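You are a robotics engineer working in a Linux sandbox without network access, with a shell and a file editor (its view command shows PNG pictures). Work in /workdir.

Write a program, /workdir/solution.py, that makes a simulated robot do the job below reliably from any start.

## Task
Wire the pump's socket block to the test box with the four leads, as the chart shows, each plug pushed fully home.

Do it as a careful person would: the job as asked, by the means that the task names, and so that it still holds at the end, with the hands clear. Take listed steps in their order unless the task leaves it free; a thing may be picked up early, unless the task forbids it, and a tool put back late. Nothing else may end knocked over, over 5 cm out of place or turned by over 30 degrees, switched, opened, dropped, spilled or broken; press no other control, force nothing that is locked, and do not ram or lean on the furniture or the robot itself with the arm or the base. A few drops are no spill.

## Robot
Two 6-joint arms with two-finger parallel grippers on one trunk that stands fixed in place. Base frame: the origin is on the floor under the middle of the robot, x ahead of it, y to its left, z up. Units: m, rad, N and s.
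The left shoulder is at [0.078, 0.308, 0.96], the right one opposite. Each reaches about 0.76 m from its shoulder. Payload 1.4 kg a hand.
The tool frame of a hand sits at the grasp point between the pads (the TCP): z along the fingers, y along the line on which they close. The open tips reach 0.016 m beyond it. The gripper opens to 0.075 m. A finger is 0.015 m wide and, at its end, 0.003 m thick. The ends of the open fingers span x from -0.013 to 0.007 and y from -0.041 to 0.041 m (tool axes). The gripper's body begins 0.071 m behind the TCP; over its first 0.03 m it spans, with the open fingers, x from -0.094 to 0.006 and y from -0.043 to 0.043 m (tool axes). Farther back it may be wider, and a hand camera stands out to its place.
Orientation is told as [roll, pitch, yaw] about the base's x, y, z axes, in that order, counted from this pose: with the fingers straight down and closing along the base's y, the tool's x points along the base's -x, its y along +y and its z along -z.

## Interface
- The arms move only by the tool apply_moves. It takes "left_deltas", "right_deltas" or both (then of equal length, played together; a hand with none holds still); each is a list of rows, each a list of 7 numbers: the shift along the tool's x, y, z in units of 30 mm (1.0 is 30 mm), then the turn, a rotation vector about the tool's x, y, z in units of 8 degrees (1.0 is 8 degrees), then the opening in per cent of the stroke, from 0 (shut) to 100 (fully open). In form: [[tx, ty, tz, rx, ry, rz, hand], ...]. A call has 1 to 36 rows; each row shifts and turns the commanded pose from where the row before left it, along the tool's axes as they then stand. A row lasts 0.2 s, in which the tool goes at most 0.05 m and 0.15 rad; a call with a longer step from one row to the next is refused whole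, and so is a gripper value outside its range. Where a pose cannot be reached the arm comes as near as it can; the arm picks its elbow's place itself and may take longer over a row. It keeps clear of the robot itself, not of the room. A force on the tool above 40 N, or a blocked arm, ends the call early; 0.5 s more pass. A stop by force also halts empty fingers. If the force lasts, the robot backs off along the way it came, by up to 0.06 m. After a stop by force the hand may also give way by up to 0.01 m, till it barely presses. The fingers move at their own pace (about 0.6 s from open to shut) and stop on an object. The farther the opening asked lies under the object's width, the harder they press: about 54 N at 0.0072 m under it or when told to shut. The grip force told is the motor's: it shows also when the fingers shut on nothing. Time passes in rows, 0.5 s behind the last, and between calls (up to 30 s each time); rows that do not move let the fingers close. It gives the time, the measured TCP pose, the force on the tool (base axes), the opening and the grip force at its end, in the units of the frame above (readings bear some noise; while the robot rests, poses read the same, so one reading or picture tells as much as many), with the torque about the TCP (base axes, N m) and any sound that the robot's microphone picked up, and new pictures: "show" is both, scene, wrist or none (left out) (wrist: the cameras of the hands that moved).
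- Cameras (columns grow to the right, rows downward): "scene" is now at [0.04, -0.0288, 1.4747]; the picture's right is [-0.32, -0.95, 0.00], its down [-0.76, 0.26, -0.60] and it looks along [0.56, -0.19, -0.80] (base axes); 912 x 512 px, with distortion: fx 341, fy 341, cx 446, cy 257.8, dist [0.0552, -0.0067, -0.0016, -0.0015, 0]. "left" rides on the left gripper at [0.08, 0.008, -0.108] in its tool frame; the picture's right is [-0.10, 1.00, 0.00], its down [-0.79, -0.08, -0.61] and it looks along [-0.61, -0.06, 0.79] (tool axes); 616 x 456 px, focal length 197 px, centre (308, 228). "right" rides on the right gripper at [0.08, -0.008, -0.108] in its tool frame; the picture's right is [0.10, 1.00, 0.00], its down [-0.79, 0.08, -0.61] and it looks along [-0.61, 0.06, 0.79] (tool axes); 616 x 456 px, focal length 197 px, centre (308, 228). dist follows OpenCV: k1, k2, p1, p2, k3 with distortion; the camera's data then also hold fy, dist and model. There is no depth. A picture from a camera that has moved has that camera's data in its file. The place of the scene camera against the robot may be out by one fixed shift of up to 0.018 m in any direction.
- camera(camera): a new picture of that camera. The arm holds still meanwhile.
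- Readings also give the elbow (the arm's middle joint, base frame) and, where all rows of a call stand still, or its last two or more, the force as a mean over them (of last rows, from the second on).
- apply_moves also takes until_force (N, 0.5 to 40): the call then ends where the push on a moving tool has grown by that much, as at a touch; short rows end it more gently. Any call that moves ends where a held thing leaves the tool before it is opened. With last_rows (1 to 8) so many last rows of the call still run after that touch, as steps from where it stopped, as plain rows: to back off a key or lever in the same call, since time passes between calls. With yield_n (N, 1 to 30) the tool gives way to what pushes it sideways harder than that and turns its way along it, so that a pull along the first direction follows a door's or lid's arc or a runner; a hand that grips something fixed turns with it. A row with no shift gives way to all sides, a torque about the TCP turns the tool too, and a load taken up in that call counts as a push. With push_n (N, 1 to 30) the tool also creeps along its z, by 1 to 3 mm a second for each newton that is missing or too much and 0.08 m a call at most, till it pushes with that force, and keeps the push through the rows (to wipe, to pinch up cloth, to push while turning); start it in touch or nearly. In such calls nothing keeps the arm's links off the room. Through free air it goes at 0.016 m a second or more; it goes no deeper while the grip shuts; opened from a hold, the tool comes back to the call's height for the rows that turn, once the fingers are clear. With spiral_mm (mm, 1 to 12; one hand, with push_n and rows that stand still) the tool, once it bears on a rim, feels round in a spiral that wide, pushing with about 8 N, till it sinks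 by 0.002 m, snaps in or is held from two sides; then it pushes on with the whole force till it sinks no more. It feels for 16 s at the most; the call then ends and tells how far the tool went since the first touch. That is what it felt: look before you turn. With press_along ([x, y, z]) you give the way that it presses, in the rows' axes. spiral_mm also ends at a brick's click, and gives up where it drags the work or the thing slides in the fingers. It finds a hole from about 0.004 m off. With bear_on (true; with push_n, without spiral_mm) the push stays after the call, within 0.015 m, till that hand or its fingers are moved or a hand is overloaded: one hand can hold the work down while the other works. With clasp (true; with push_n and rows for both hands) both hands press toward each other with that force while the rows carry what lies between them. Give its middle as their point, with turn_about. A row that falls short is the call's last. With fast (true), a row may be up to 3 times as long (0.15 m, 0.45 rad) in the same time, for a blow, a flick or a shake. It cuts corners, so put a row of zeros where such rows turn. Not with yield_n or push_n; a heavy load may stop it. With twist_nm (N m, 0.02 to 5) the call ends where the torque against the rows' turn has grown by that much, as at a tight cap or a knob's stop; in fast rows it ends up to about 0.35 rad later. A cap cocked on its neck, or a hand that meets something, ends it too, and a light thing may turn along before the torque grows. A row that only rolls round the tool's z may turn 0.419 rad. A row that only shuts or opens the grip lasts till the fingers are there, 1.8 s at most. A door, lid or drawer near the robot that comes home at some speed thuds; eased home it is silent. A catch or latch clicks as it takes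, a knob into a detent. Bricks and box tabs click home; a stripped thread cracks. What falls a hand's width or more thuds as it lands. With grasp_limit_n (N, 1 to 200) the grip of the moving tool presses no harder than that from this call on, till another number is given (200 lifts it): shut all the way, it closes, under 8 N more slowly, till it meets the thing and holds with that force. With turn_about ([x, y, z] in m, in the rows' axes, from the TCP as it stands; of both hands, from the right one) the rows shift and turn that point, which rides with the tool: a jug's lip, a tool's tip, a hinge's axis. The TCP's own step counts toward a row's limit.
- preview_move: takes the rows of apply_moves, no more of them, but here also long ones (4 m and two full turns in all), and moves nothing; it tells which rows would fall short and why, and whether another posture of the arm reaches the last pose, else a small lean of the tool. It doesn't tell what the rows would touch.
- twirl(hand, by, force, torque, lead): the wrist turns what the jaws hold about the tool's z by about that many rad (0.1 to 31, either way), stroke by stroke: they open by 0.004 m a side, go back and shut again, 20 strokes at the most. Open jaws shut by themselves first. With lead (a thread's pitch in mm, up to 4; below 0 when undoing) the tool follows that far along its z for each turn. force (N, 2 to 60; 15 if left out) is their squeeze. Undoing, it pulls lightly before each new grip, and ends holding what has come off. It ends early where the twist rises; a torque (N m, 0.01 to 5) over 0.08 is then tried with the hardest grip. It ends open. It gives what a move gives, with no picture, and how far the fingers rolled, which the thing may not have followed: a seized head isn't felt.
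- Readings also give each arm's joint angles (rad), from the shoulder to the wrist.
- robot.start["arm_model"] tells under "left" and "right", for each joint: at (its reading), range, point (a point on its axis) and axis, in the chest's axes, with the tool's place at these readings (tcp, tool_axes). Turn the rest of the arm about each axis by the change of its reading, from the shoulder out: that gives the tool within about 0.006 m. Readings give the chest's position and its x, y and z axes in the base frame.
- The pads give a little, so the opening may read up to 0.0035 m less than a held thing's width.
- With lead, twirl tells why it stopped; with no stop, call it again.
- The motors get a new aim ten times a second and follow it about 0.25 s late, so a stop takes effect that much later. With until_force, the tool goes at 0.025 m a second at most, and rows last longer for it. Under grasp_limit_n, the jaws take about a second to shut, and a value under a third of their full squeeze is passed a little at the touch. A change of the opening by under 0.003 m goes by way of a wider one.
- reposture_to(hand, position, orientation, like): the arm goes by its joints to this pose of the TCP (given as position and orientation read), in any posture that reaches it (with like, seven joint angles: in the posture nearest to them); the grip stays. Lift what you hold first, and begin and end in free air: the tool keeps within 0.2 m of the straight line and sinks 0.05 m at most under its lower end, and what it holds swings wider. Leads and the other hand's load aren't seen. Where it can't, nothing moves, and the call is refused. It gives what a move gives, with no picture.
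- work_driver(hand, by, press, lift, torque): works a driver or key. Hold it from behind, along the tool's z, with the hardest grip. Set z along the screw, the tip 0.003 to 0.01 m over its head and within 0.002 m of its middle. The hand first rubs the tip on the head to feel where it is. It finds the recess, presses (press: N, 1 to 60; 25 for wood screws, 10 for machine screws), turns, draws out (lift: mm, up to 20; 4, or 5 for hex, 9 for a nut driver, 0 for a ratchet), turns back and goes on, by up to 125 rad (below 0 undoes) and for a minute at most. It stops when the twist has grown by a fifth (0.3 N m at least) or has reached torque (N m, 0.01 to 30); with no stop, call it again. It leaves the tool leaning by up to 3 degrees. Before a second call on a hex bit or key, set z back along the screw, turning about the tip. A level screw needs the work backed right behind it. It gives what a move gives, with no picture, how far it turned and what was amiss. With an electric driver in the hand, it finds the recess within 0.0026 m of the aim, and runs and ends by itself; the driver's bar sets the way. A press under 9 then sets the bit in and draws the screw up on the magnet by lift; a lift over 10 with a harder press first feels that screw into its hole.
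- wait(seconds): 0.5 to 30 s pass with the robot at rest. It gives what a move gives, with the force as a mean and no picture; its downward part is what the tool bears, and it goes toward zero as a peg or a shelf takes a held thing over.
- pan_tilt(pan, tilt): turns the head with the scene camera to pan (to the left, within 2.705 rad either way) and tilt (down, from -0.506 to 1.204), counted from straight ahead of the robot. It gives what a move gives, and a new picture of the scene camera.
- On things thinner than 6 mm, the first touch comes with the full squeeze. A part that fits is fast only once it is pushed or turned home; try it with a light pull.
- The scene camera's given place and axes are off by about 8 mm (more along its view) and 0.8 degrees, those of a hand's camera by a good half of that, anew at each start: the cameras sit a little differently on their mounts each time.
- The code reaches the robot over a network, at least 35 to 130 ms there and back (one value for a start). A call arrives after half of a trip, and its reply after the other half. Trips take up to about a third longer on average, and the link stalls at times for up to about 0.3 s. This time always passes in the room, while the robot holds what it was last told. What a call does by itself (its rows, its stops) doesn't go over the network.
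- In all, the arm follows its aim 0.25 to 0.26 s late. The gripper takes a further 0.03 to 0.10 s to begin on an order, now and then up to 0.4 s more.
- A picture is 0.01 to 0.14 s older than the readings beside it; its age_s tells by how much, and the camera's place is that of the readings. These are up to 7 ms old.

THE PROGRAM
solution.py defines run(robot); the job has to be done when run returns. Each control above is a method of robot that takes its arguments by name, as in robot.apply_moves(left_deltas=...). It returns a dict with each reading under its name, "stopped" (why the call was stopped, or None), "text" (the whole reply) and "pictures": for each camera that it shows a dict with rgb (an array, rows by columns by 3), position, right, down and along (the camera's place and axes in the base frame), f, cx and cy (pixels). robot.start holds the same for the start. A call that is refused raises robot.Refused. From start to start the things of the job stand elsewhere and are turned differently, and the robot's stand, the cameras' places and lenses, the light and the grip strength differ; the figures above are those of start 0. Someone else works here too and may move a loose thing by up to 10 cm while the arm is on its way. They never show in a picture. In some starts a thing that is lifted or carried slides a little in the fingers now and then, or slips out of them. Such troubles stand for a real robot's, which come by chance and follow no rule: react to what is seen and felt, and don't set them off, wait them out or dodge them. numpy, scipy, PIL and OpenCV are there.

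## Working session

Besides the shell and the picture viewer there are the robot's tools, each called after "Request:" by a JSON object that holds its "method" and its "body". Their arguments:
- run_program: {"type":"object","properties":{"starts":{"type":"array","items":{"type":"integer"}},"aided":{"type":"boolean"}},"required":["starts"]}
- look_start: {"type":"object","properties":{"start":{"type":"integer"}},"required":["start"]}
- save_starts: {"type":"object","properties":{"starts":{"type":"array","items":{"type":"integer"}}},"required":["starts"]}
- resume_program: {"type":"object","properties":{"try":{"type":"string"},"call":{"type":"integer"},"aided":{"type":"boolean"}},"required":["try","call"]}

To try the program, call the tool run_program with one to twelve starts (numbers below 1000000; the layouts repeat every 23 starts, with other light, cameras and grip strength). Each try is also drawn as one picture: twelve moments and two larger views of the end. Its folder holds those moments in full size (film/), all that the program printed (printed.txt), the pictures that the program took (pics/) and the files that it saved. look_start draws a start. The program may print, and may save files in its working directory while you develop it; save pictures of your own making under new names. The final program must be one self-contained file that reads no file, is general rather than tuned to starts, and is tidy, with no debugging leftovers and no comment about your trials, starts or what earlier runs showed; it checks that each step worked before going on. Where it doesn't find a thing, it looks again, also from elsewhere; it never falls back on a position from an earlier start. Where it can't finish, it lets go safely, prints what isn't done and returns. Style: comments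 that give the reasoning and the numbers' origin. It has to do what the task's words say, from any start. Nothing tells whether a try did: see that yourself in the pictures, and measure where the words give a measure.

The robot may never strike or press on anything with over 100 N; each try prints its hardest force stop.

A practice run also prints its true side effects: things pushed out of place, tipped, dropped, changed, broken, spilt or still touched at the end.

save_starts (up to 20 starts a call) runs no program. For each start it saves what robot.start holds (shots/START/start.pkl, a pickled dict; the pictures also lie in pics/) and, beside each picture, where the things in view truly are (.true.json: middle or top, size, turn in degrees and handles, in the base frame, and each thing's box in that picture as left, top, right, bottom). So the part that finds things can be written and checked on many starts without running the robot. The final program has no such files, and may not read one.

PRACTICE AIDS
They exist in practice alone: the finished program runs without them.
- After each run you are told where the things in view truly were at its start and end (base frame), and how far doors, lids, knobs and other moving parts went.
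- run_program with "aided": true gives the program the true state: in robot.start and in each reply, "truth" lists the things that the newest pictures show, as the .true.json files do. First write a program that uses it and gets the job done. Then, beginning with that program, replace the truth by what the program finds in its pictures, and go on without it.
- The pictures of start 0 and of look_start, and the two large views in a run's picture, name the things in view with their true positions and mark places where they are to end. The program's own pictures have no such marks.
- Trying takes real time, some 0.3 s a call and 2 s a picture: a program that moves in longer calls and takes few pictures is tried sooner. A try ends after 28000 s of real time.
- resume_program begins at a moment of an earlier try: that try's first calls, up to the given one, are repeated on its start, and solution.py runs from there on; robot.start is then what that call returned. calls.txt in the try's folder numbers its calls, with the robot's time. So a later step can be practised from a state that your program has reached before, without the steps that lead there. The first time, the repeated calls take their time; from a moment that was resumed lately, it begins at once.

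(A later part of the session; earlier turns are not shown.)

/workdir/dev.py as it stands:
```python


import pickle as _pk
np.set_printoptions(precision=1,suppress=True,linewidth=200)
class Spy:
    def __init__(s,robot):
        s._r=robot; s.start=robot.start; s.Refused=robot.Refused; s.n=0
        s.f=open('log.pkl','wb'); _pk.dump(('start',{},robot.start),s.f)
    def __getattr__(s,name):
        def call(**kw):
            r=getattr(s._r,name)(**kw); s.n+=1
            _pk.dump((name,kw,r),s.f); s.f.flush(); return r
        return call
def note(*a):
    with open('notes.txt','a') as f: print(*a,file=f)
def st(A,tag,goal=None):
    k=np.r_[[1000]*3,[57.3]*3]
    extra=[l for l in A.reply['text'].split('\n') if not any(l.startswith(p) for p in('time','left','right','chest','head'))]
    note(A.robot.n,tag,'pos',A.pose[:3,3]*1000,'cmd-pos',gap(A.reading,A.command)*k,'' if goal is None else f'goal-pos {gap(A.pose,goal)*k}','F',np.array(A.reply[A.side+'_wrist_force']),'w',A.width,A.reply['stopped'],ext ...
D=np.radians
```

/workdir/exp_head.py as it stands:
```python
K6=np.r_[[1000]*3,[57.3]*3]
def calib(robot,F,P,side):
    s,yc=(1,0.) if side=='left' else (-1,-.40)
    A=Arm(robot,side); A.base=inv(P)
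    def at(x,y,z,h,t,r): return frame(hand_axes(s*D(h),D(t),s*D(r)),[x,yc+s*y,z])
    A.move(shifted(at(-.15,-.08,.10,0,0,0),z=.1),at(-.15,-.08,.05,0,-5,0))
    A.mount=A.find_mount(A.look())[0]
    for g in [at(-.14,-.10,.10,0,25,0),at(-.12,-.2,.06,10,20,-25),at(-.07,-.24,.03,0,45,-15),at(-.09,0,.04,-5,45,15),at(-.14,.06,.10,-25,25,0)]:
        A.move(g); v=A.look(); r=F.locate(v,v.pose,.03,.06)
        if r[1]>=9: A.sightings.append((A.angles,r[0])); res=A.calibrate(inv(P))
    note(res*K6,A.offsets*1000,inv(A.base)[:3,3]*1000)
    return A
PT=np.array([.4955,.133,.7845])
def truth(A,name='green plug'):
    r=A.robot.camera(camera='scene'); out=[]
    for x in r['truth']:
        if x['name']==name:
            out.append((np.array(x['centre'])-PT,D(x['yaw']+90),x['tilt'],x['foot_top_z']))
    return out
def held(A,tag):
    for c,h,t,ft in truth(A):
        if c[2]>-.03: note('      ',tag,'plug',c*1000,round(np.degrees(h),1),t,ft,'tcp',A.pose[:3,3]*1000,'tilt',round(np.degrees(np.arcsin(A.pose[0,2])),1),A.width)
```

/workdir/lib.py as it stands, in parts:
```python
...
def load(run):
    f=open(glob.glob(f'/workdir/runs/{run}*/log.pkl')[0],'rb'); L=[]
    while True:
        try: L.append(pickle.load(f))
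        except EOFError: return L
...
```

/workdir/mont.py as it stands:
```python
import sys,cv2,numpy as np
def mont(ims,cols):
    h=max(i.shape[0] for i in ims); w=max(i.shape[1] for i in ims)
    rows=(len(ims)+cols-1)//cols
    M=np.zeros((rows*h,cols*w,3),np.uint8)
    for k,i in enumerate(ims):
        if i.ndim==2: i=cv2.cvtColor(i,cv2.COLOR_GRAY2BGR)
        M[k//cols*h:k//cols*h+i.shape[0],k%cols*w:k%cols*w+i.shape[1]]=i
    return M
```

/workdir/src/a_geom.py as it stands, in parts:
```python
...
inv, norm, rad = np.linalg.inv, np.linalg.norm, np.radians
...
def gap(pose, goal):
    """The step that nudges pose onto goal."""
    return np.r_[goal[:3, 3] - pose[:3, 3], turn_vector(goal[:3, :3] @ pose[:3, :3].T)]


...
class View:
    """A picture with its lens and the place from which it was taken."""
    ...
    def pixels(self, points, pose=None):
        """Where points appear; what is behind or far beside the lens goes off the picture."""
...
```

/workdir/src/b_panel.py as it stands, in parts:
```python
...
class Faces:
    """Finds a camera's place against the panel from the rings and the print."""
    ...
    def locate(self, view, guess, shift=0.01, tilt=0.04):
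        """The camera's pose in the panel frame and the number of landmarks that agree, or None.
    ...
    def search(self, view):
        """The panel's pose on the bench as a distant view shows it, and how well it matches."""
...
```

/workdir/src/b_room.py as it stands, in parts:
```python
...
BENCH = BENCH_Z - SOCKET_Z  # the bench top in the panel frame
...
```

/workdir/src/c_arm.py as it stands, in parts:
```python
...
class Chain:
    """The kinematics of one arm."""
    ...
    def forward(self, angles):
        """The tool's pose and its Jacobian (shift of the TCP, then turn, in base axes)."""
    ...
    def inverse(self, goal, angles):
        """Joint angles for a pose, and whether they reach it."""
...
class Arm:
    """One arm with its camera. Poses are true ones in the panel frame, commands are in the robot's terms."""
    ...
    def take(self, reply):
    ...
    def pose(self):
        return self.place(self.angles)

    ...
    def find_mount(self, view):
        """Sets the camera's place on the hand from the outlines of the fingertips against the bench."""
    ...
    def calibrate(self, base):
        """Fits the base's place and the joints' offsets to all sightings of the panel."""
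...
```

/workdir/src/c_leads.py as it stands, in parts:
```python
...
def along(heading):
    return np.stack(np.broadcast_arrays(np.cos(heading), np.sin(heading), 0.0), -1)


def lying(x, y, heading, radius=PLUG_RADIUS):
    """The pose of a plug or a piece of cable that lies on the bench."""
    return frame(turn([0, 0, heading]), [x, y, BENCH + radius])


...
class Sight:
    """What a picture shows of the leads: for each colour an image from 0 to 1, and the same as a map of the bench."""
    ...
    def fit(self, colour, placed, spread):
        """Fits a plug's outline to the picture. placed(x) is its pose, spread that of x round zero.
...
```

Request:
{"method": "run_program", "body": {"starts": [2,4,8,14], "aided": true}}

```text
start 2: the program crashed; ended at 10 s after 5 calls; force stops 0; side effects: none; picture: runs/015_start2/film.png
truly, at the start (base frame, m): green test lead middle [0.442, 0.269, 0.744]; green plug middle [0.568, 0.205, 0.747], turned -120.0 degrees; green plug middle [0.525, 0.177, 0.747], turned -126.0 degrees; red test lead middle [0.497, -0.416, 0.743]; red plug middle [0.628, -0.441, 0.747], turned -112.0 degrees; red plug middle [0.607, -0.491, 0.747], turned -112.0 degrees; blue test lead middle [0.555, 0.325, 0.743]; blue plug middle [0.679, 0.374, 0.747], turned -79.0 degrees; blue plug middle [0.688, 0.321, 0.747], turned -80.0 degrees; yellow test lead middle [0.567, -0.385, 0.743]; yellow plug middle [0.697, -0.352, 0.747], turned -87.0 degrees; yellow plug middle [0.699, -0.406, 0.747], turned -88.0 degrees
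truly, at the end (base frame, m): green test lead middle [0.442, 0.269, 0.744]; green plug middle [0.568, 0.205, 0.747], turned -120.0 degrees; green plug middle [0.525, 0.177, 0.747], turned -126.0 degrees; red test lead middle [0.497, -0.416, 0.743]; red plug middle [0.628, -0.441, 0.747], turned -112.0 degrees; red plug middle [0.607, -0.491, 0.747], turned -112.0 degrees; blue test lead middle [0.555, 0.325, 0.743]; blue plug middle [0.679, 0.374, 0.747], turned -79.0 degrees; blue plug middle [0.688, 0.321, 0.747], turned -80.0 degrees; yellow test lead middle [0.567, -0.385, 0.743]; yellow plug middle [0.697, -0.352, 0.747], turned -87.0 degrees; yellow plug middle [0.699, -0.406, 0.747], turned -88.0 degrees
Traceback (most recent call last):
  File "solution.py", line 710, in run
    go(at(-.15,-.04,.04,0,5,0)); A.mount,rms=A.find_mount(A.look()); note('mount',rms); shot('mount')
                                                                                        ~~~~^^^^^^^^^
  File "solution.py", line 709, in shot
    out.append(dict(side=side,tag=tag,view=v.__dict__,angles=A.angles,motors=motors,lead=lead,width=A.width,truth=r['truth'],mount=A.mount,P=P,q=r[side+'_joint angles'],reading=A.reading)); return r['truth']
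                                                                                                                                                 ~^^^^^^^^^^^^^^^^^^^^^^
KeyError: 'left_joint angles'

start 4: the program crashed; ended at 11 s after 5 calls; force stops 0; side effects: none; picture: runs/015_start4/film.png
truly, at the start (base frame, m): green test lead middle [0.418, 0.151, 0.743]; green plug middle [0.542, 0.2, 0.747], turned -81.0 degrees; green plug middle [0.552, 0.146, 0.747], turned -80.0 degrees; red test lead middle [0.574, -0.45, 0.743]; red plug middle [0.707, -0.463, 0.747], turned -107.0 degrees; red plug middle [0.691, -0.515, 0.747], turned -107.0 degrees; blue test lead middle [0.564, 0.184, 0.743]; blue plug middle [0.687, 0.238, 0.747], turned -78.0 degrees; blue plug middle [0.698, 0.185, 0.747], turned -78.0 degrees; yellow test lead middle [0.512, -0.412, 0.744]; yellow plug middle [0.636, -0.366, 0.747], turned -82.0 degrees; yellow plug middle [0.648, -0.42, 0.747], turned -84.0 degrees
truly, at the end (base frame, m): green test lead middle [0.418, 0.151, 0.743]; green plug middle [0.542, 0.2, 0.747], turned -81.0 degrees; green plug middle [0.552, 0.146, 0.747], turned -80.0 degrees; red test lead middle [0.574, -0.45, 0.743]; red plug middle [0.707, -0.463, 0.747], turned -107.0 degrees; red plug middle [0.691, -0.515, 0.747], turned -107.0 degrees; blue test lead middle [0.564, 0.184, 0.743]; blue plug middle [0.687, 0.238, 0.747], turned -78.0 degrees; yellow test lead middle [0.512, -0.412, 0.744]; yellow plug middle [0.636, -0.366, 0.747], turned -82.0 degrees; yellow plug middle [0.648, -0.42, 0.747], turned -84.0 degrees
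Traceback (most recent call last):
  File "solution.py", line 710, in run
    go(at(-.15,-.04,.04,0,5,0)); A.mount,rms=A.find_mount(A.look()); note('mount',rms); shot('mount')
                                                                                        ~~~~^^^^^^^^^
  File "solution.py", line 709, in shot
    out.append(dict(side=side,tag=tag,view=v.__dict__,angles=A.angles,motors=motors,lead=lead,width=A.width,truth=r['truth'],mount=A.mount,P=P,q=r[side+'_joint angles'],reading=A.reading)); return r['truth']
                                                                                                                                                 ~^^^^^^^^^^^^^^^^^^^^^^
KeyError: 'left_joint angles'

start 8: the program crashed; ended at 10 s after 5 calls; force stops 0; side effects: none; picture: runs/015_start8/film.png
truly, at the start (base frame, m): green test lead middle [0.499, 0.228, 0.743]; green plug middle [0.616, 0.255, 0.747], turned -69.0 degrees; green plug middle [0.634, 0.205, 0.747], turned -69.0 degrees; red test lead middle [0.593, -0.432, 0.743]; red plug middle [0.713, -0.374, 0.747], turned -76.0 degrees; red plug middle [0.727, -0.426, 0.747], turned -76.0 degrees; blue test lead middle [0.401, 0.337, 0.743]; blue plug middle [0.532, 0.361, 0.747], turned -91.0 degrees; blue plug middle [0.531, 0.307, 0.747], turned -91.0 degrees; yellow test lead middle [0.473, -0.351, 0.743]; yellow plug middle [0.608, -0.317, 0.747], turned -112.0 degrees; yellow plug middle [0.588, -0.367, 0.747], turned -112.0 degrees
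truly, at the end (base frame, m): green test lead middle [0.499, 0.228, 0.743]; green plug middle [0.634, 0.205, 0.747], turned -69.0 degrees; red test lead middle [0.593, -0.432, 0.743]; red plug middle [0.713, -0.374, 0.747], turned -76.0 degrees; red plug middle [0.727, -0.426, 0.747], turned -76.0 degrees; blue test lead middle [0.401, 0.337, 0.743]; blue plug middle [0.532, 0.361, 0.747], turned -91.0 degrees; blue plug middle [0.531, 0.307, 0.747], turned -91.0 degrees; yellow test lead middle [0.473, -0.351, 0.743]; yellow plug middle [0.608, -0.317, 0.747], turned -112.0 degrees; yellow plug middle [0.588, -0.367, 0.747], turned -112.0 degrees
Traceback (most recent call last):
  File "solution.py", line 710, in run
    go(at(-.15,-.04,.04,0,5,0)); A.mount,rms=A.find_mount(A.look()); note('mount',rms); shot('mount')
                                                                                        ~~~~^^^^^^^^^
  File "solution.py", line 709, in shot
    out.append(dict(side=side,tag=tag,view=v.__dict__,angles=A.angles,motors=motors,lead=lead,width=A.width,truth=r['truth'],mount=A.mount,P=P,q=r[side+'_joint angles'],reading=A.reading)); return r['truth']
                                                                                                                                                 ~^^^^^^^^^^^^^^^^^^^^^^
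KeyError: 'left_joint angles'

start 14: the program crashed; ended at 10 s after 5 calls; force stops 0; side effects: none; picture: runs/015_start14/film.png
truly, at the start (base frame, m): green test lead middle [0.463, 0.228, 0.743]; green plug middle [0.589, 0.202, 0.747], turned -107.0 degrees; green plug middle [0.574, 0.151, 0.747], turned -107.0 degrees; red test lead middle [0.558, -0.46, 0.743]; red plug middle [0.689, -0.488, 0.747], turned -114.0 degrees; red plug middle [0.666, -0.537, 0.747], turned -112.0 degrees; blue test lead middle [0.608, 0.315, 0.743]; blue plug middle [0.71, 0.4, 0.747], turned -62.0 degrees; blue plug middle [0.736, 0.353, 0.747], turned -62.0 degrees; yellow test lead middle [0.524, -0.405, 0.744]; yellow plug middle [0.655, -0.378, 0.747], turned -68.0 degrees
truly, at the end (base frame, m): green test lead middle [0.463, 0.228, 0.743]; red test lead middle [0.558, -0.46, 0.743]; red plug middle [0.689, -0.488, 0.747], turned -114.0 degrees; red plug middle [0.666, -0.537, 0.747], turned -112.0 degrees; blue test lead middle [0.608, 0.315, 0.743]; blue plug middle [0.71, 0.4, 0.747], turned -62.0 degrees; blue plug middle [0.736, 0.353, 0.747], turned -62.0 degrees; yellow test lead middle [0.524, -0.405, 0.744]; yellow plug middle [0.655, -0.378, 0.747], turned -68.0 degrees
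Traceback (most recent call last):
  File "solution.py", line 710, in run
    go(at(-.15,-.04,.04,0,5,0)); A.mount,rms=A.find_mount(A.look()); note('mount',rms); shot('mount')
                                                                                        ~~~~^^^^^^^^^
  File "solution.py", line 709, in shot
    out.append(dict(side=side,tag=tag,view=v.__dict__,angles=A.angles,motors=motors,lead=lead,width=A.width,truth=r['truth'],mount=A.mount,P=P,q=r[side+'_joint angles'],reading=A.reading)); return r['truth']
                                                                                                                                                 ~^^^^^^^^^^^^^^^^^^^^^^
KeyError: 'left_joint angles'
```

```bash
cd /workdir; sed -i "s/q=r\[side+'_joint angles'\]/q=A.reply[side+'_joint angles']/" exp12.py; cat src/[a-c]_*.py dev.py exp_head.py exp12.py > solution.py; cat runs/015_start2/notes.txt
```

```text
mount 0.07655257652888517
```

Request:
{"method": "run_program", "body": {"starts": [2,4,8], "aided": true}}

```text
start 2: the program crashed; ended at 199 s after 147 calls; force stops 0; side effects: none; picture: runs/016_start2/film.png
truly, at the start (base frame, m): green test lead middle [0.442, 0.269, 0.744]; green plug middle [0.568, 0.205, 0.747], turned -120.0 degrees; green plug middle [0.525, 0.177, 0.747], turned -126.0 degrees; red test lead middle [0.497, -0.416, 0.743]; red plug middle [0.628, -0.441, 0.747], turned -112.0 degrees; red plug middle [0.607, -0.491, 0.747], turned -112.0 degrees; blue test lead middle [0.555, 0.325, 0.743]; blue plug middle [0.679, 0.374, 0.747], turned -79.0 degrees; blue plug middle [0.688, 0.321, 0.747], turned -80.0 degrees; yellow test lead middle [0.567, -0.385, 0.743]; yellow plug middle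 [0.697, -0.352, 0.747], turned -87.0 degrees; yellow plug middle [0.699, -0.406, 0.747], turned -88.0 degrees
truly, at the end (base frame, m): green test lead middle [0.442, 0.269, 0.744]; green plug middle [0.568, 0.205, 0.747], turned -120.0 degrees; green plug middle [0.525, 0.177, 0.747], turned -126.0 degrees; red test lead middle [0.497, -0.416, 0.743]; red plug middle [0.628, -0.441, 0.747], turned -112.0 degrees; red plug middle [0.607, -0.491, 0.747], turned -112.0 degrees; blue test lead middle [0.555, 0.325, 0.743]; blue plug middle [0.679, 0.374, 0.747], turned -79.0 degrees; blue plug middle [0.688, 0.321, 0.747], turned -80.0 degrees; yellow test lead middle [0.567, -0.385, 0.743]; yellow plug middle [0.697, -0.352, 0.747], turned -87.0 degrees; yellow plug middle [0.699, -0.406, 0.747], turned -88.0 degrees
Traceback (most recent call last):
  File "solution.py", line 723, in run
    r=robot.reposture_to(hand=side,position=want[:3,3].tolist(),orientation=Rotation.from_matrix(want[:3,:3]@FINGERS_DOWN).as_euler('xyz').tolist(),like=A.reply[side+'_joint angles'])
  File "solution.py", line 657, in call
    r=getattr(s._r,name)(**kw); s.n+=1
Refused: it found no way there; nothing moved

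start 4: the program crashed; ended at 199 s after 148 calls; force stops 0; side effects: none; picture: runs/016_start4/film.png
truly, at the start (base frame, m): green test lead middle [0.418, 0.151, 0.743]; green plug middle [0.542, 0.2, 0.747], turned -81.0 degrees; green plug middle [0.552, 0.146, 0.747], turned -80.0 degrees; red test lead middle [0.574, -0.45, 0.743]; red plug middle [0.707, -0.463, 0.747], turned -107.0 degrees; red plug middle [0.691, -0.515, 0.747], turned -107.0 degrees; blue test lead middle [0.564, 0.184, 0.743]; blue plug middle [0.687, 0.238, 0.747], turned -78.0 degrees; blue plug middle [0.698, 0.185, 0.747], turned -78.0 degrees; yellow test lead middle [0.512, -0.412, 0.744]; yellow plug middle [0.636, -0.366, 0.747], turned -82.0 degrees; yellow plug middle [0.648, -0.42, 0.747], turned -84.0 degrees
truly, at the end (base frame, m): green test lead middle [0.418, 0.151, 0.743]; green plug middle [0.542, 0.2, 0.747], turned -81.0 degrees; green plug middle [0.552, 0.146, 0.747], turned -80.0 degrees; red test lead middle [0.574, -0.45, 0.743]; red plug middle [0.707, -0.463, 0.747], turned -107.0 degrees; red plug middle [0.691, -0.515, 0.747], turned -107.0 degrees; blue test lead middle [0.564, 0.184, 0.743]; blue plug middle [0.687, 0.238, 0.747], turned -78.0 degrees; blue plug middle [0.698, 0.185, 0.747], turned -78.0 degrees; yellow test lead middle [0.512, -0.412, 0.744]; yellow plug middle [0.636, -0.366, 0.747], turned -82.0 degrees; yellow plug middle [0.648, -0.42, 0.747], turned -84.0 degrees
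Traceback (most recent call last):
  File "solution.py", line 723, in run
    r=robot.reposture_to(hand=side,position=want[:3,3].tolist(),orientation=Rotation.from_matrix(want[:3,:3]@FINGERS_DOWN).as_euler('xyz').tolist(),like=A.reply[side+'_joint angles'])
  File "solution.py", line 657, in call
    r=getattr(s._r,name)(**kw); s.n+=1
Refused: it found no way there; nothing moved

start 8: the program ran to its end; ended at 239 s after 152 calls; force stops 1, the hardest at 148 N; side effects: none; picture: runs/016_start8/film.png
truly, at the start (base frame, m): green test lead middle [0.499, 0.228, 0.743]; green plug middle [0.616, 0.255, 0.747], turned -69.0 degrees; green plug middle [0.634, 0.205, 0.747], turned -69.0 degrees; red test lead middle [0.593, -0.432, 0.743]; red plug middle [0.713, -0.374, 0.747], turned -76.0 degrees; red plug middle [0.727, -0.426, 0.747], turned -76.0 degrees; blue test lead middle [0.401, 0.337, 0.743]; blue plug middle [0.532, 0.361, 0.747], turned -91.0 degrees; blue plug middle [0.531, 0.307, 0.747], turned -91.0 degrees; yellow test lead middle [0.473, -0.351, 0.743]; yellow plug middle [0.608, -0.317, 0.747], turned -112.0 degrees; yellow plug middle [0.588, -0.367, 0.747], turned -112.0 degrees
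truly, at the end (base frame, m): green test lead middle [0.499, 0.228, 0.743]; green plug middle [0.616, 0.255, 0.747], turned -69.0 degrees; green plug middle [0.634, 0.205, 0.747], turned -69.0 degrees; red test lead middle [0.593, -0.432, 0.743]; red plug middle [0.713, -0.374, 0.747], turned -76.0 degrees; red plug middle [0.727, -0.426, 0.747], turned -76.0 degrees; blue test lead middle [0.401, 0.337, 0.743]; blue plug middle [0.532, 0.361, 0.747], turned -91.0 degrees; blue plug middle [0.531, 0.307, 0.747], turned -91.0 degrees; yellow test lead middle [0.473, -0.351, 0.743]; yellow plug middle [0.588, -0.367, 0.747], turned -112.0 degrees
```

```bash
cd /workdir; for s in 2 4 8; do echo == $s; cut -c1-260 runs/016_start$s/notes.txt | grep -v -E "^(left|right)_(moment|width|grasp|elbow)|^chest|^head" | head -70; done
```

```text
== 2
mount 0.07862784357944266
SHORT time: 106.1
left_position: [0.3077, -0.0811, 0.8442]
left_orientation: [-0.012, -0.874, -0.431]
left_wrist_force: [2.1, -4.1, -1.3]
left_joint angles: [1.133, 0.426, 0.0, 2.08, -0.112, 2.079, 0.494]
left hand out of reach, approached as far as the arm can: row 14 (row 14: the arm would meet the robot's body; short by 0.008 m and 0.052 rad)
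right_position: [0.2782, -0.5008, 0.9977]
right_orientation: [0.002, -0.019, 0.005]
right_wrist_force: [-1.2, -0.9, 0.4]
right_joint angles: [-0.66, 0.213, 0.0, 1.517, 1.4, 1.557, -0.665]
left joints allow a turn about the tool's z of: [2.618, 0.0]
mount 0.07000302414351114
SHORT time: 119.9
left_position: [0.2669, 0.5008, 0.9907]
left_orientation: [-0.01, 0.033, 0.045]
left_wrist_force: [0.7, -0.7, -2.7]
left_joint angles: [-0.674, 0.223, 0.0, 1.539, 1.412, 1.581, -0.628]
right_position: [0.3008, -0.1999, 0.8016]
right_orientation: [0.113, -0.46, -0.145]
right_wrist_force: [4.8, -0.1, -0.7]
right_joint angles: [0.4, 0.007, 0.0, 2.648, 0.031, 1.703, 0.487]
right hand out of reach, approached as far as the arm can: row 10 (row 10: the arm would meet the robot's body; short by 0.003 m and 0.035 rad)
right joints allow a turn about the tool's z of: [1.571, 0.0]
SHORT time: 186.8
left_position: [0.2678, 0.5015, 0.9947]
left_orientation: [-0.005, 0.019, 0.042]
left_wrist_force: [1.5, 0.7, -0.2]
left_joint angles: [-0.675, 0.216, 0.0, 1.531, 1.414, 1.58, -0.634]
right_position: [0.4895, -0.5634, 0.9689]
right_orientation: [-0.059, -0.303, -0.143]
right_wrist_force: [1.4, -0.8, -2.0]
right_joint angles: [-0.538, 1.038, 0.0, 0.29, 1.51, 1.51, -0.375]
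right hand out of reach, approached as far as the arm can: row 1 (row 1: joint 4 at its end (1 is at the shoulder); short by 0.035 m and 0.052 rad)
right joints allow a turn about the tool's z of: [0.175, -1.571]
SHORT time: 187.9
left_position: [0.2678, 0.5016, 0.9947]
left_orientation: [-0.005, 0.019, 0.042]
left_wrist_force: [1.3, 0.8, -1.5]
left_joint angles: [-0.675, 0.216, 0.0, 1.531, 1.414, 1.58, -0.634]
right_position: [0.4896, -0.5633, 0.9706]
right_orientation: [-0.059, -0.307, -0.143]
right_wrist_force: [3.0, -1.4, -0.8]
right_joint angles: [-0.538, 1.037, 0.0, 0.288, 1.51, 1.51, -0.375]
right hand out of reach, approached as far as the arm can: row 1 (row 1: joint 4 at its end (1 is at the shoulder); short by 0.007 m and 0.105 rad)
right joints allow a turn about the tool's z of: [0.175, -1.571]
SHORT time: 189.1
left_position: [0.2679, 0.5018, 0.9947]
left_orientation: [-0.005, 0.019, 0.042]
left_wrist_force: [1.8, 0.0, -0.3]
left_joint angles: [-0.675, 0.216, 0.0, 1.531, 1.414, 1.58, -0.634]
right_position: [0.4895, -0.5632, 0.9727]
right_orientation: [-0.061, -0.31, -0.145]
right_wrist_force: [2.9, -1.9, -1.4]
right_joint angles: [-0.538, 1.031, 0.0, 0.288, 1.511, 1.51, -0.375]
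right hand out of reach, approached as far as the arm can: row 1 (row 1: joint 4 at its end (1 is at the shoulder); short by 0.018 m and 0.105 rad)
right joints allow a turn about the tool's z of: [0.175, -1.571]
SHORT time: 190.9
left_position: [0.2679, 0.5018, 0.9947]
left_orientation: [-0.005, 0.019, 0.042]
left_wrist_force: [1.9, 0.5, 0.2]
left_joint angles: [-0.675, 0.215, 0.0, 1.531, 1.414, 1.578, -0.634]
right_position: [0.4897, -0.5619, 0.9727]
right_orientation: [-0.063, -0.309, -0.141]
right_wrist_force: [2.6, -1.0, -2.1]
right_joint angles: [-0.536, 1.03, 0.0, 0.293, 1.51, 1.511, -0.375]
right hand out of reach, approached as far as the arm can: row 1 (row 1: joint 4 at its end (1 is at the shoulder); short by 0.033 m and 0.105 rad)
right joints allow a turn about the tool's z of: [0.175, -1.571]
SHORT time: 193.5
left_position: [0.2679, 0.5018, 0.9948]
== 4
mount 0.07580091361311232
SHORT time: 62.4
left_position: [0.325, 0.1354, 0.8403]
left_orientation: [-0.632, -0.801, 0.789]
left_wrist_force: [0.1, 0.3, 3.1]
left_joint angles: [0.763, -0.042, 0.0, 2.822, -0.457, 2.175, 1.007]
left hand out of reach, approached as far as the arm can: row 8 (row 8: the arm would meet the robot's body; short by 0.006 m and 0.035 rad)
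right_position: [0.2771, -0.4991, 0.9987]
right_orientation: [0.001, -0.019, -0.002]
right_wrist_force: [-1.9, 1.0, -0.4]
right_joint angles: [-0.658, 0.206, 0.0, 1.522, 1.401, 1.559, -0.656]
left joints allow a turn about the tool's z of: [0.0, -1.047]
SHORT time: 73.8
left_position: [0.4323, 0.0808, 0.913]
left_orientation: [0.765, -0.588, -0.092]
left_wrist_force: [-5.7, 5.4, -0.6]
left_joint angles: [0.784, 0.934, 0.0, 0.908, 1.517, 2.48, 1.04]
left hand out of reach, approached as far as the arm can: row 1 (row 1: joint 4 at its end (1 is at the shoulder); short by 0.009 m and 0.035 rad)
right_position: [0.2775, -0.4992, 0.9988]
right_orientation: [0.001, -0.019, -0.002]
right_wrist_force: [-1.1, 0.1, -0.1]
right_joint angles: [-0.658, 0.206, 0.0, 1.52, 1.401, 1.559, -0.656]
left joints allow a turn about the tool's z of: [0.175, -1.047]
SHORT time: 75.0
left_position: [0.4322, 0.0819, 0.9149]
left_orientation: [0.775, -0.583, -0.103]
left_wrist_force: [-5.3, 5.8, -0.7]
left_joint angles: [0.784, 0.934, 0.0, 0.902, 1.527, 2.484, 1.035]
left hand out of reach, approached as far as the arm can: row 1 (row 1: joint 4 at its end (1 is at the shoulder); short by 0.045 m and 0.122 rad)
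right_position: [0.2775, -0.4992, 0.9988]
right_orientation: [0.001, -0.019, -0.002]
right_wrist_force: [-1.4, 0.8, -0.6]
right_joint angles: [-0.658, 0.206, 0.0, 1.52, 1.401, 1.559, -0.656]
left joints allow a turn about the tool's z of: [0.175, -1.047]
SHORT time: 76.1
left_position: [0.4319, 0.0816, 0.9149]
left_orientation: [0.775, -0.585, -0.105]
left_wrist_force: [-0.6, 0.7, 0.9]
left_joint angles: [0.785, 0.935, 0.0, 0.901, 1.527, 2.484, 1.035]
left hand out of reach, approached as far as the arm can: row 1 (row 1: joint 4 at its end (1 is at the shoulder); short by 0.04 m and 0.122 rad)
right_position: [0.2775, -0.4992, 0.9988]
right_orientation: [0.001, -0.019, -0.002]
right_wrist_force: [-1.2, 0.6, -0.1]
right_joint angles: [-0.658, 0.206, 0.0, 1.52, 1.401, 1.559, -0.656]
left joints allow a turn about the tool's z of: [0.175, -0.873]
SHORT time: 77.4
left_position: [0.4304, 0.0815, 0.9152]
left_orientation: [0.787, -0.585, -0.115]
left_wrist_force: [2.1, -1.1, 2.2]
left_joint angles: [0.791, 0.935, 0.0, 0.902, 1.534, 2.492, 1.038]
left hand out of reach, approached as far as the arm can: row 1 (row 1: joint 4 at its end (1 is at the shoulder); short by 0.04 m and 0.105 rad)
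right_position: [0.2775, -0.4993, 0.9988]
right_orientation: [0.001, -0.019, -0.002]
right_wrist_force: [-1.1, 0.5, 0.5]
right_joint angles: [-0.658, 0.206, 0.0, 1.52, 1.401, 1.559, -0.656]
left joints allow a turn about the tool's z of: [0.175, -0.873]
SHORT time: 81.3
left_position: [0.4338, 0.0891, 0.9]
left_orientation: [0.831, -0.562, -0.136]
left_wrist_force: [-4.9, 7.2, -0.4]
left_joint angles: [0.777, 0.969, 0.0, 0.92, 1.517, 2.51, 1.03]
left hand out of reach, approached as far as the arm can: row 1 (row 1: joint 4 at its end (1 is at the shoulder); short by 0.033 m and 0.087 rad)
right_position: [0.2776, -0.4993, 0.9988]
right_orientation: [0.001, -0.019, -0.002]
right_wrist_force: [-1.4, 1.0, -1.0]
right_joint angles: [-0.658, 0.206, 0.0, 1.52, 1.401, 1.559, -0.656]
left joints allow a turn about the tool's z of: [0.175, -0.873]
SHORT time: 82.4
left_position: [0.4322, 0.0901, 0.8995]
left_orientation: [0.838, -0.558, -0.134]
== 8
mount 0.08581640513215442
mount 0.07890026636413913
SHORT time: 127.4
left_position: [0.2704, 0.5, 1.0004]
left_orientation: [0.005, 0.002, 0.012]
left_wrist_force: [3.6, 2.2, 1.2]
left_joint angles: [-0.665, 0.201, 0.0, 1.524, 1.417, 1.576, -0.653]
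right_position: [0.3182, -0.2669, 0.8137]
right_orientation: [0.131, -0.657, -0.477]
right_wrist_force: [-1.2, 0.9, 2.7]
right_joint angles: [0.229, -0.127, 0.0, 2.791, -0.129, 1.868, 0.567]
right hand out of reach, approached as far as the arm can: row 3 (row 3: the arm would meet the robot's body; short by 0.005 m and 0.052 rad)
right joints allow a turn about the tool's z of: [1.571, 0.0]
SHORT time: 209.8
left_position: [0.2681, 0.4993, 1.0007]
left_orientation: [0.004, 0.007, 0.012]
left_wrist_force: [0.0, -0.2, 0.2]
left_joint angles: [-0.667, 0.194, 0.0, 1.531, 1.419, 1.578, -0.654]
right_position: [0.4691, -0.0416, 0.8356]
right_orientation: [-0.208, -0.22, -0.122]
right_wrist_force: [-23.6, -16.6, 3.8]
right_joint angles: [0.606, 1.121, 0.0, 0.677, 1.321, 1.871, 0.749]
right hand out of reach, approached as far as the arm can: row 14 (row 14: joint 4 at its end (1 is at the shoulder); short by 0.005 m and 0.052 rad)
right joints allow a turn about the tool's z of: [1.222, -0.524]
stops so far: 1, the hardest at 148 N
stopped in row 14 (right hand): the force on the tool passed its limit at 148 N (the readings are from after the stop); the commanded pose is now the measured one
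SHORT time: 222.5
left_position: [0.2681, 0.4992, 1.0007]
left_orientation: [0.004, 0.007, 0.012]
left_wrist_force: [-0.1, 0.0, 0.3]
left_joint angles: [-0.667, 0.194, 0.0, 1.531, 1.419, 1.578, -0.654]
right_position: [0.3042, -0.0227, 0.8802]
right_orientation: [0.829, -0.762, -0.703]
right_wrist_force: [-0.7, -4.3, 1.0]
right_joint angles: [1.025, 0.009, 0.0, 2.642, -0.44, 2.185, 1.063]
right hand out of reach, approached as far as the arm can: row 1 (row 1: the arm would meet the robot's body; short by 0.018 m and 0.087 rad)
right joints allow a turn about the tool's z of: [0.873, 0.0]
stops so far: 1, the hardest at 148 N
SHORT time: 225.0
left_position: [0.2681, 0.4992, 1.0007]
left_orientation: [0.004, 0.007, 0.012]
left_wrist_force: [0.0, 0.0, -0.5]
left_joint angles: [-0.667, 0.194, 0.0, 1.531, 1.419, 1.578, -0.654]
right_position: [0.1951, 0.0552, 0.9476]
right_orientation: [1.538, -0.12, -1.107]
right_wrist_force: [0.4, -2.0, 1.6]
right_joint angles: [1.546, 0.342, 0.0, 2.801, -1.501, 2.655, 1.513]
right hand out of reach, approached as far as the arm can: row 8 (row 8: joint 4 at its end (1 is at the shoulder); short by 0.02 m and 0.14 rad)
right joints allow a turn about the tool's z of: [0.175, -0.873]
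stops so far: 1, the hardest at 148 N
SHORT time: 228.0
left_position: [0.2681, 0.4992, 1.0007]
left_orientation: [0.004, 0.007, 0.012]
left_wrist_force: [-0.4, -0.3, -0.2]
left_joint angles: [-0.667, 0.194, 0.0, 1.531, 1.419, 1.578, -0.654]
right_position: [0.2731, 0.0176, 0.8965]
right_orientation: [1.323, -0.243, -1.018]
right_wrist_force: [-1.9, 0.5, 4.8]
right_joint angles: [1.143, 0.284, 0.0, 2.855, -1.271, 2.201, 1.499]
right hand out of reach, approached as far as the arm can: row 6 (row 6: the arm would meet the robot's body; short by 0.013 m and 0.052 rad)
right joints allow a turn about the tool's z of: [0.524, 0.0]
stops so far: 1, the hardest at 148 N
148 reposture pos [-221.2 -120.9  133.8] cmd-pos [-0.1 -0.6 -1.6 -0.5  0.6 -0.1]  F [ 1.2  0.6 -3.5] w 0.075 None ['stops so far: 1, the hardest at 148 N']
time: 228.9
left_position: [0.2681, 0.4992, 1.0007]
left_orientation: [0.004, 0.007, 0.012]
left_wrist_force: [0.3, 0.1, -0.4]
left_joint angles: [-0.667, 0.194, 0.0, 1.531, 1.419, 1.578, -0.654]
right_position: [0.2732, 0.0182, 0.9181]
right_orientation: [1.337, -0.242, -1.019]
```

View /workdir/runs/016_start8/film.png

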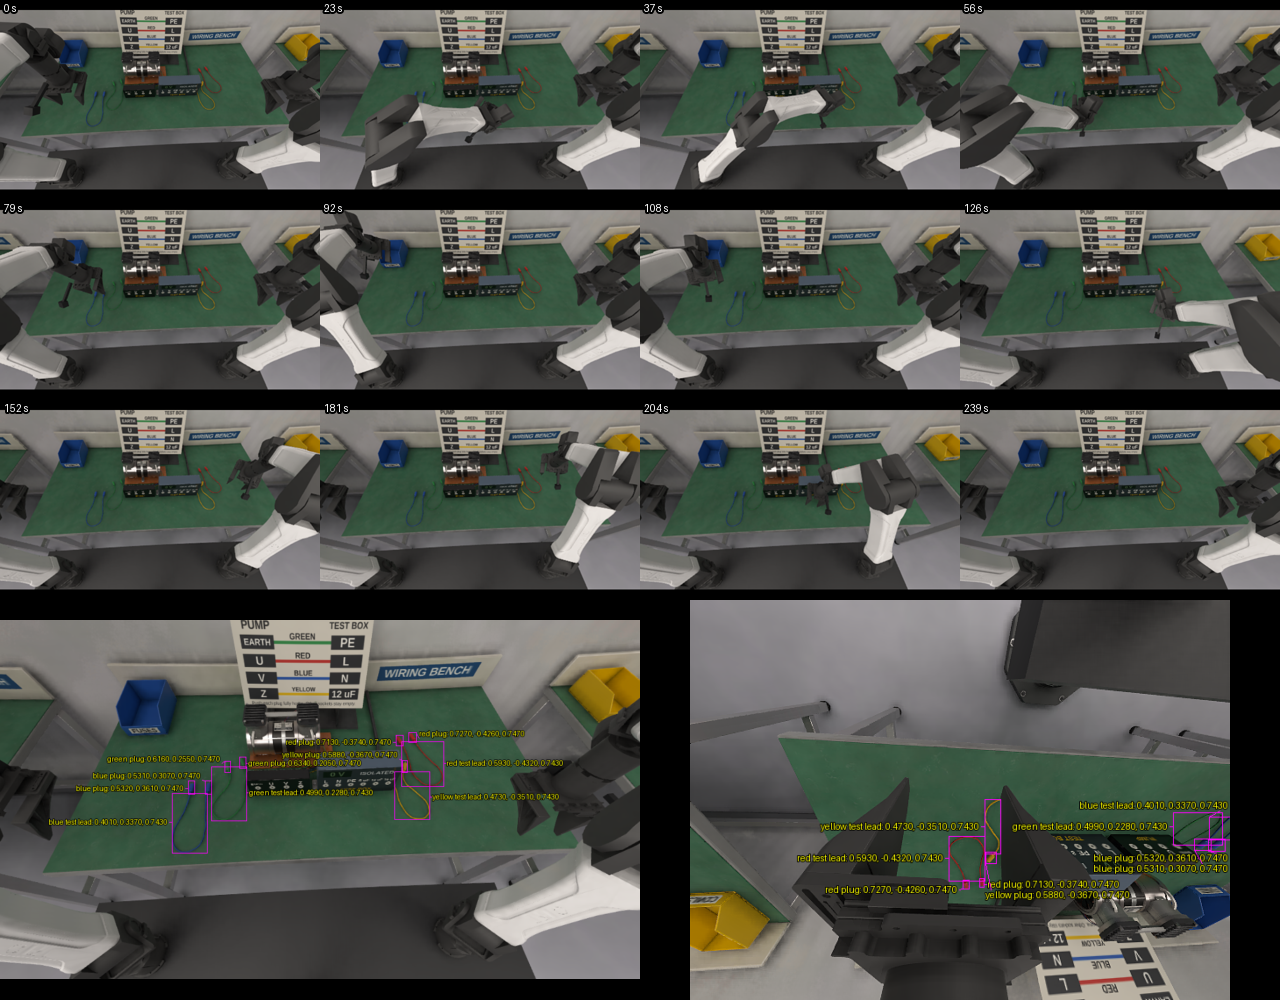

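```bash
cd /workdir; tail -12 runs/016_start8/notes.txt | cut -c1-200
cat > t19.py <<'E'
from lib import *
F=Faces(); out={}
for run in ('016_start2','016_start4','016_start8'):
    L=load(run); start=L[0][2]
    P,_=F.search(View(start['pictures']['scene']))
    class R: pass
    R.start=start
    for side in ('left','right'):
        A=Arm(R,side); A.base=inv(P); obs=[]; prev=A.angles; way=np.zeros(6); first=True; tips=[]
        for n,kw,r in L[1:]:
            if n=='apply_moves' and side+'_deltas' in kw:
                A.command=None; A.take(r); m=A.chain.inverse(A.reading,A.angles)[0]
                way=np.where(np.abs(m-prev)>.01,np.sign(m-prev),way); prev=m; A.angles=m
            if n=='camera' and kw['camera']==side:
                v=View(r['pictures'][side])
                if first: mount0=A.mount; A.mount=A.find_mount(v)[0]; first=False; continue
                v.pose=A.pose@A.mount
                try: pose,k=F.locate(v,v.pose,.03,.06)
                except Exception as e: pose,k=None,0
                o=dict(q=A.angles.copy(),way=way.copy(),rgb=v.rgb,truth=r['truth'],marks=None,width=A.width)
                if k>=7:
                    model,res=F.debug; ok=norm(res,axis=1)<.8
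                    o['marks']=(model[ok],(v.pixels(model,pose)-res)[ok]); o['pose']=pose
                    if len(A.sightings)<6: A.sightings.append((A.angles,pose)); A.calibrate(inv(P))
                obs.append(o)
        print(run,side,len(obs),sum(o['marks'] is not None for o in obs),gap(mount0,A.mount)*1000)
        out[run,side]=dict(obs=obs,chain=A.chain.__dict__,mount=A.mount,mount0=mount0,P=P,view=v.__dict__,base=A.base,offsets=A.offsets)
pickle.dump(out,open('v/cal.pkl','wb'))
E
time python3 t19.py
```

```text
right_width: 0.075
right_grasp_force: 0.1
right_joint angles: [1.145, 0.154, 0.0, 2.85, -1.152, 2.201, 1.491]
right_elbow: [0.0842, -0.2474, 1.2205]
chest position: [0.0, -0.0, 0.9602]
chest axes: [[1.0, 0.0, 0.0], [0.0, 1.0, 0.0], [0.0, 0.0, 1.0]]
head pan, tilt: [-0.063, 1.037]
stops so far: 1, the hardest at 148 N
lead [-10.2  45.6 -67.   58.6  45.2 -39.5]
lead [-14.7  41.7 -50.2  21.2  36.  -36.9]
lead [ -6.4  49.9 -70.   56.9  38.1 -11.7]
lead [-12.5  48.9 -53.4  20.7  32.4 -34.8]
016_start2 left 35 26 [ 5.49  2.44 -1.29  7.58 -6.47  7.28]
016_start2 right 35 24 [ 5.16  0.42  2.05 -5.04 -4.32  1.74]
016_start4 left 35 33 [ 1.28  2.55  0.29  1.69 -5.17  6.41]
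016_start4 right 35 6 [ 8.49 -2.44 -2.76 12.33 15.29  3.56]
016_start8 left 35 23 [ 2.22  2.8   3.97  1.31 -3.36  7.41]
016_start8 right 35 22 [-0.48  3.56  8.17 -2.79 -2.19  2.83]
real	1m10.737s
user	1m5.432s
sys	0m10.036s
```

```bash
cd /workdir; cat > t20.py <<'E'
from lib import *
C=pickle.load(open('v/cal.pkl','rb'))
for key,c in C.items():
    ch=Chain.__new__(Chain); ch.__dict__=c['chain']; n=0
    for o in c['obs']:
        v=View.__new__(View); v.__dict__=dict(c['view']); v.rgb=o['rgb']; v.pose=c['base']@ch.forward(o['q']+c['offsets'])[0]@c['mount']
        o['plugs']=[]
        T=[t for t in o['truth'] if 'plug' in t['name'] and max(t['box'][2]-t['box'][0],t['box'][3]-t['box'][1])>16]
        if not T: continue
        S=Sight(v)
        for t in T:
            b=np.array(t['box'],float); mid=(b[:2]+b[2:])/2; h=rad(t['yaw']+90)
            if min(b[0],b[1],616-b[2],456-b[3])<5: continue
            ray=v.pose[:3,:3]@np.r_[(mid-v.centre)/v.focal,1]; p=v.pose[:3,3]+ray*(BENCH+.007-v.pose[2,3])/ray[2]-.008*along(h)
            first=np.r_[p[:2],h]
            x,a=S.fit(t['name'].split()[0],lambda x:lying(*(first+x)),np.array([.005,.005,.1]))
            if a>.72:
                o['plugs'].append((np.array(t['centre'])-.008*along(h),v.pixels(lying(*(first+x))[:3,3]),a,t['name'])); n+=1
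    print(key,n)
pickle.dump(C,open('v/cal2.pkl','wb'))
E
time python3 t20.py
```

```text
Traceback (most recent call last):
  File "/workdir/t20.py", line 8, in <module>
    T=[t for t in o['truth'] if 'plug' in t['name'] and max(t['box'][2]-t['box'][0],t['box'][3]-t['box'][1])>16]
                                                            ~^^^^^^^
KeyError: 'box'

real	0m1.231s
user	0m1.110s
sys	0m0.304s
```

```bash
cd /workdir; python3 - <<'E'
from lib import *
C=pickle.load(open('v/cal.pkl','rb'))
print(C['016_start2','left']['obs'][3]['truth'][:3])
E
ls runs/016_start2/pics | head -5; cat runs/016_start2/pics/004_left.json
```

```text
[{'name': 'green test lead', 'centre': [0.442, 0.269, 0.744], 'corners': [[0.507, 0.191, 0.747], [0.548, 0.217, 0.747], [0.401, 0.34, 0.743], [0.364, 0.299, 0.742]], 'top_z': 0.747}, {'name': 'green plug', 'centre': [0.568, 0.205, 0.747], 'size': [0.014, 0.014, 0.052], 'yaw': -120.0, 'tilt': 90, 'foot_top_z': [0.739, 0.755]}, {'name': 'green plug', 'centre': [0.525, 0.177, 0.747], 'size': [0.014, 0.014, 0.052], 'yaw': -126.0, 'tilt': 90, 'foot_top_z': [0.74, 0.754]}]
000_left.json
000_left.png
000_right.json
000_right.png
000_scene.jsoncat: runs/016_start2/pics/004_left.json: No such file or directory
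```

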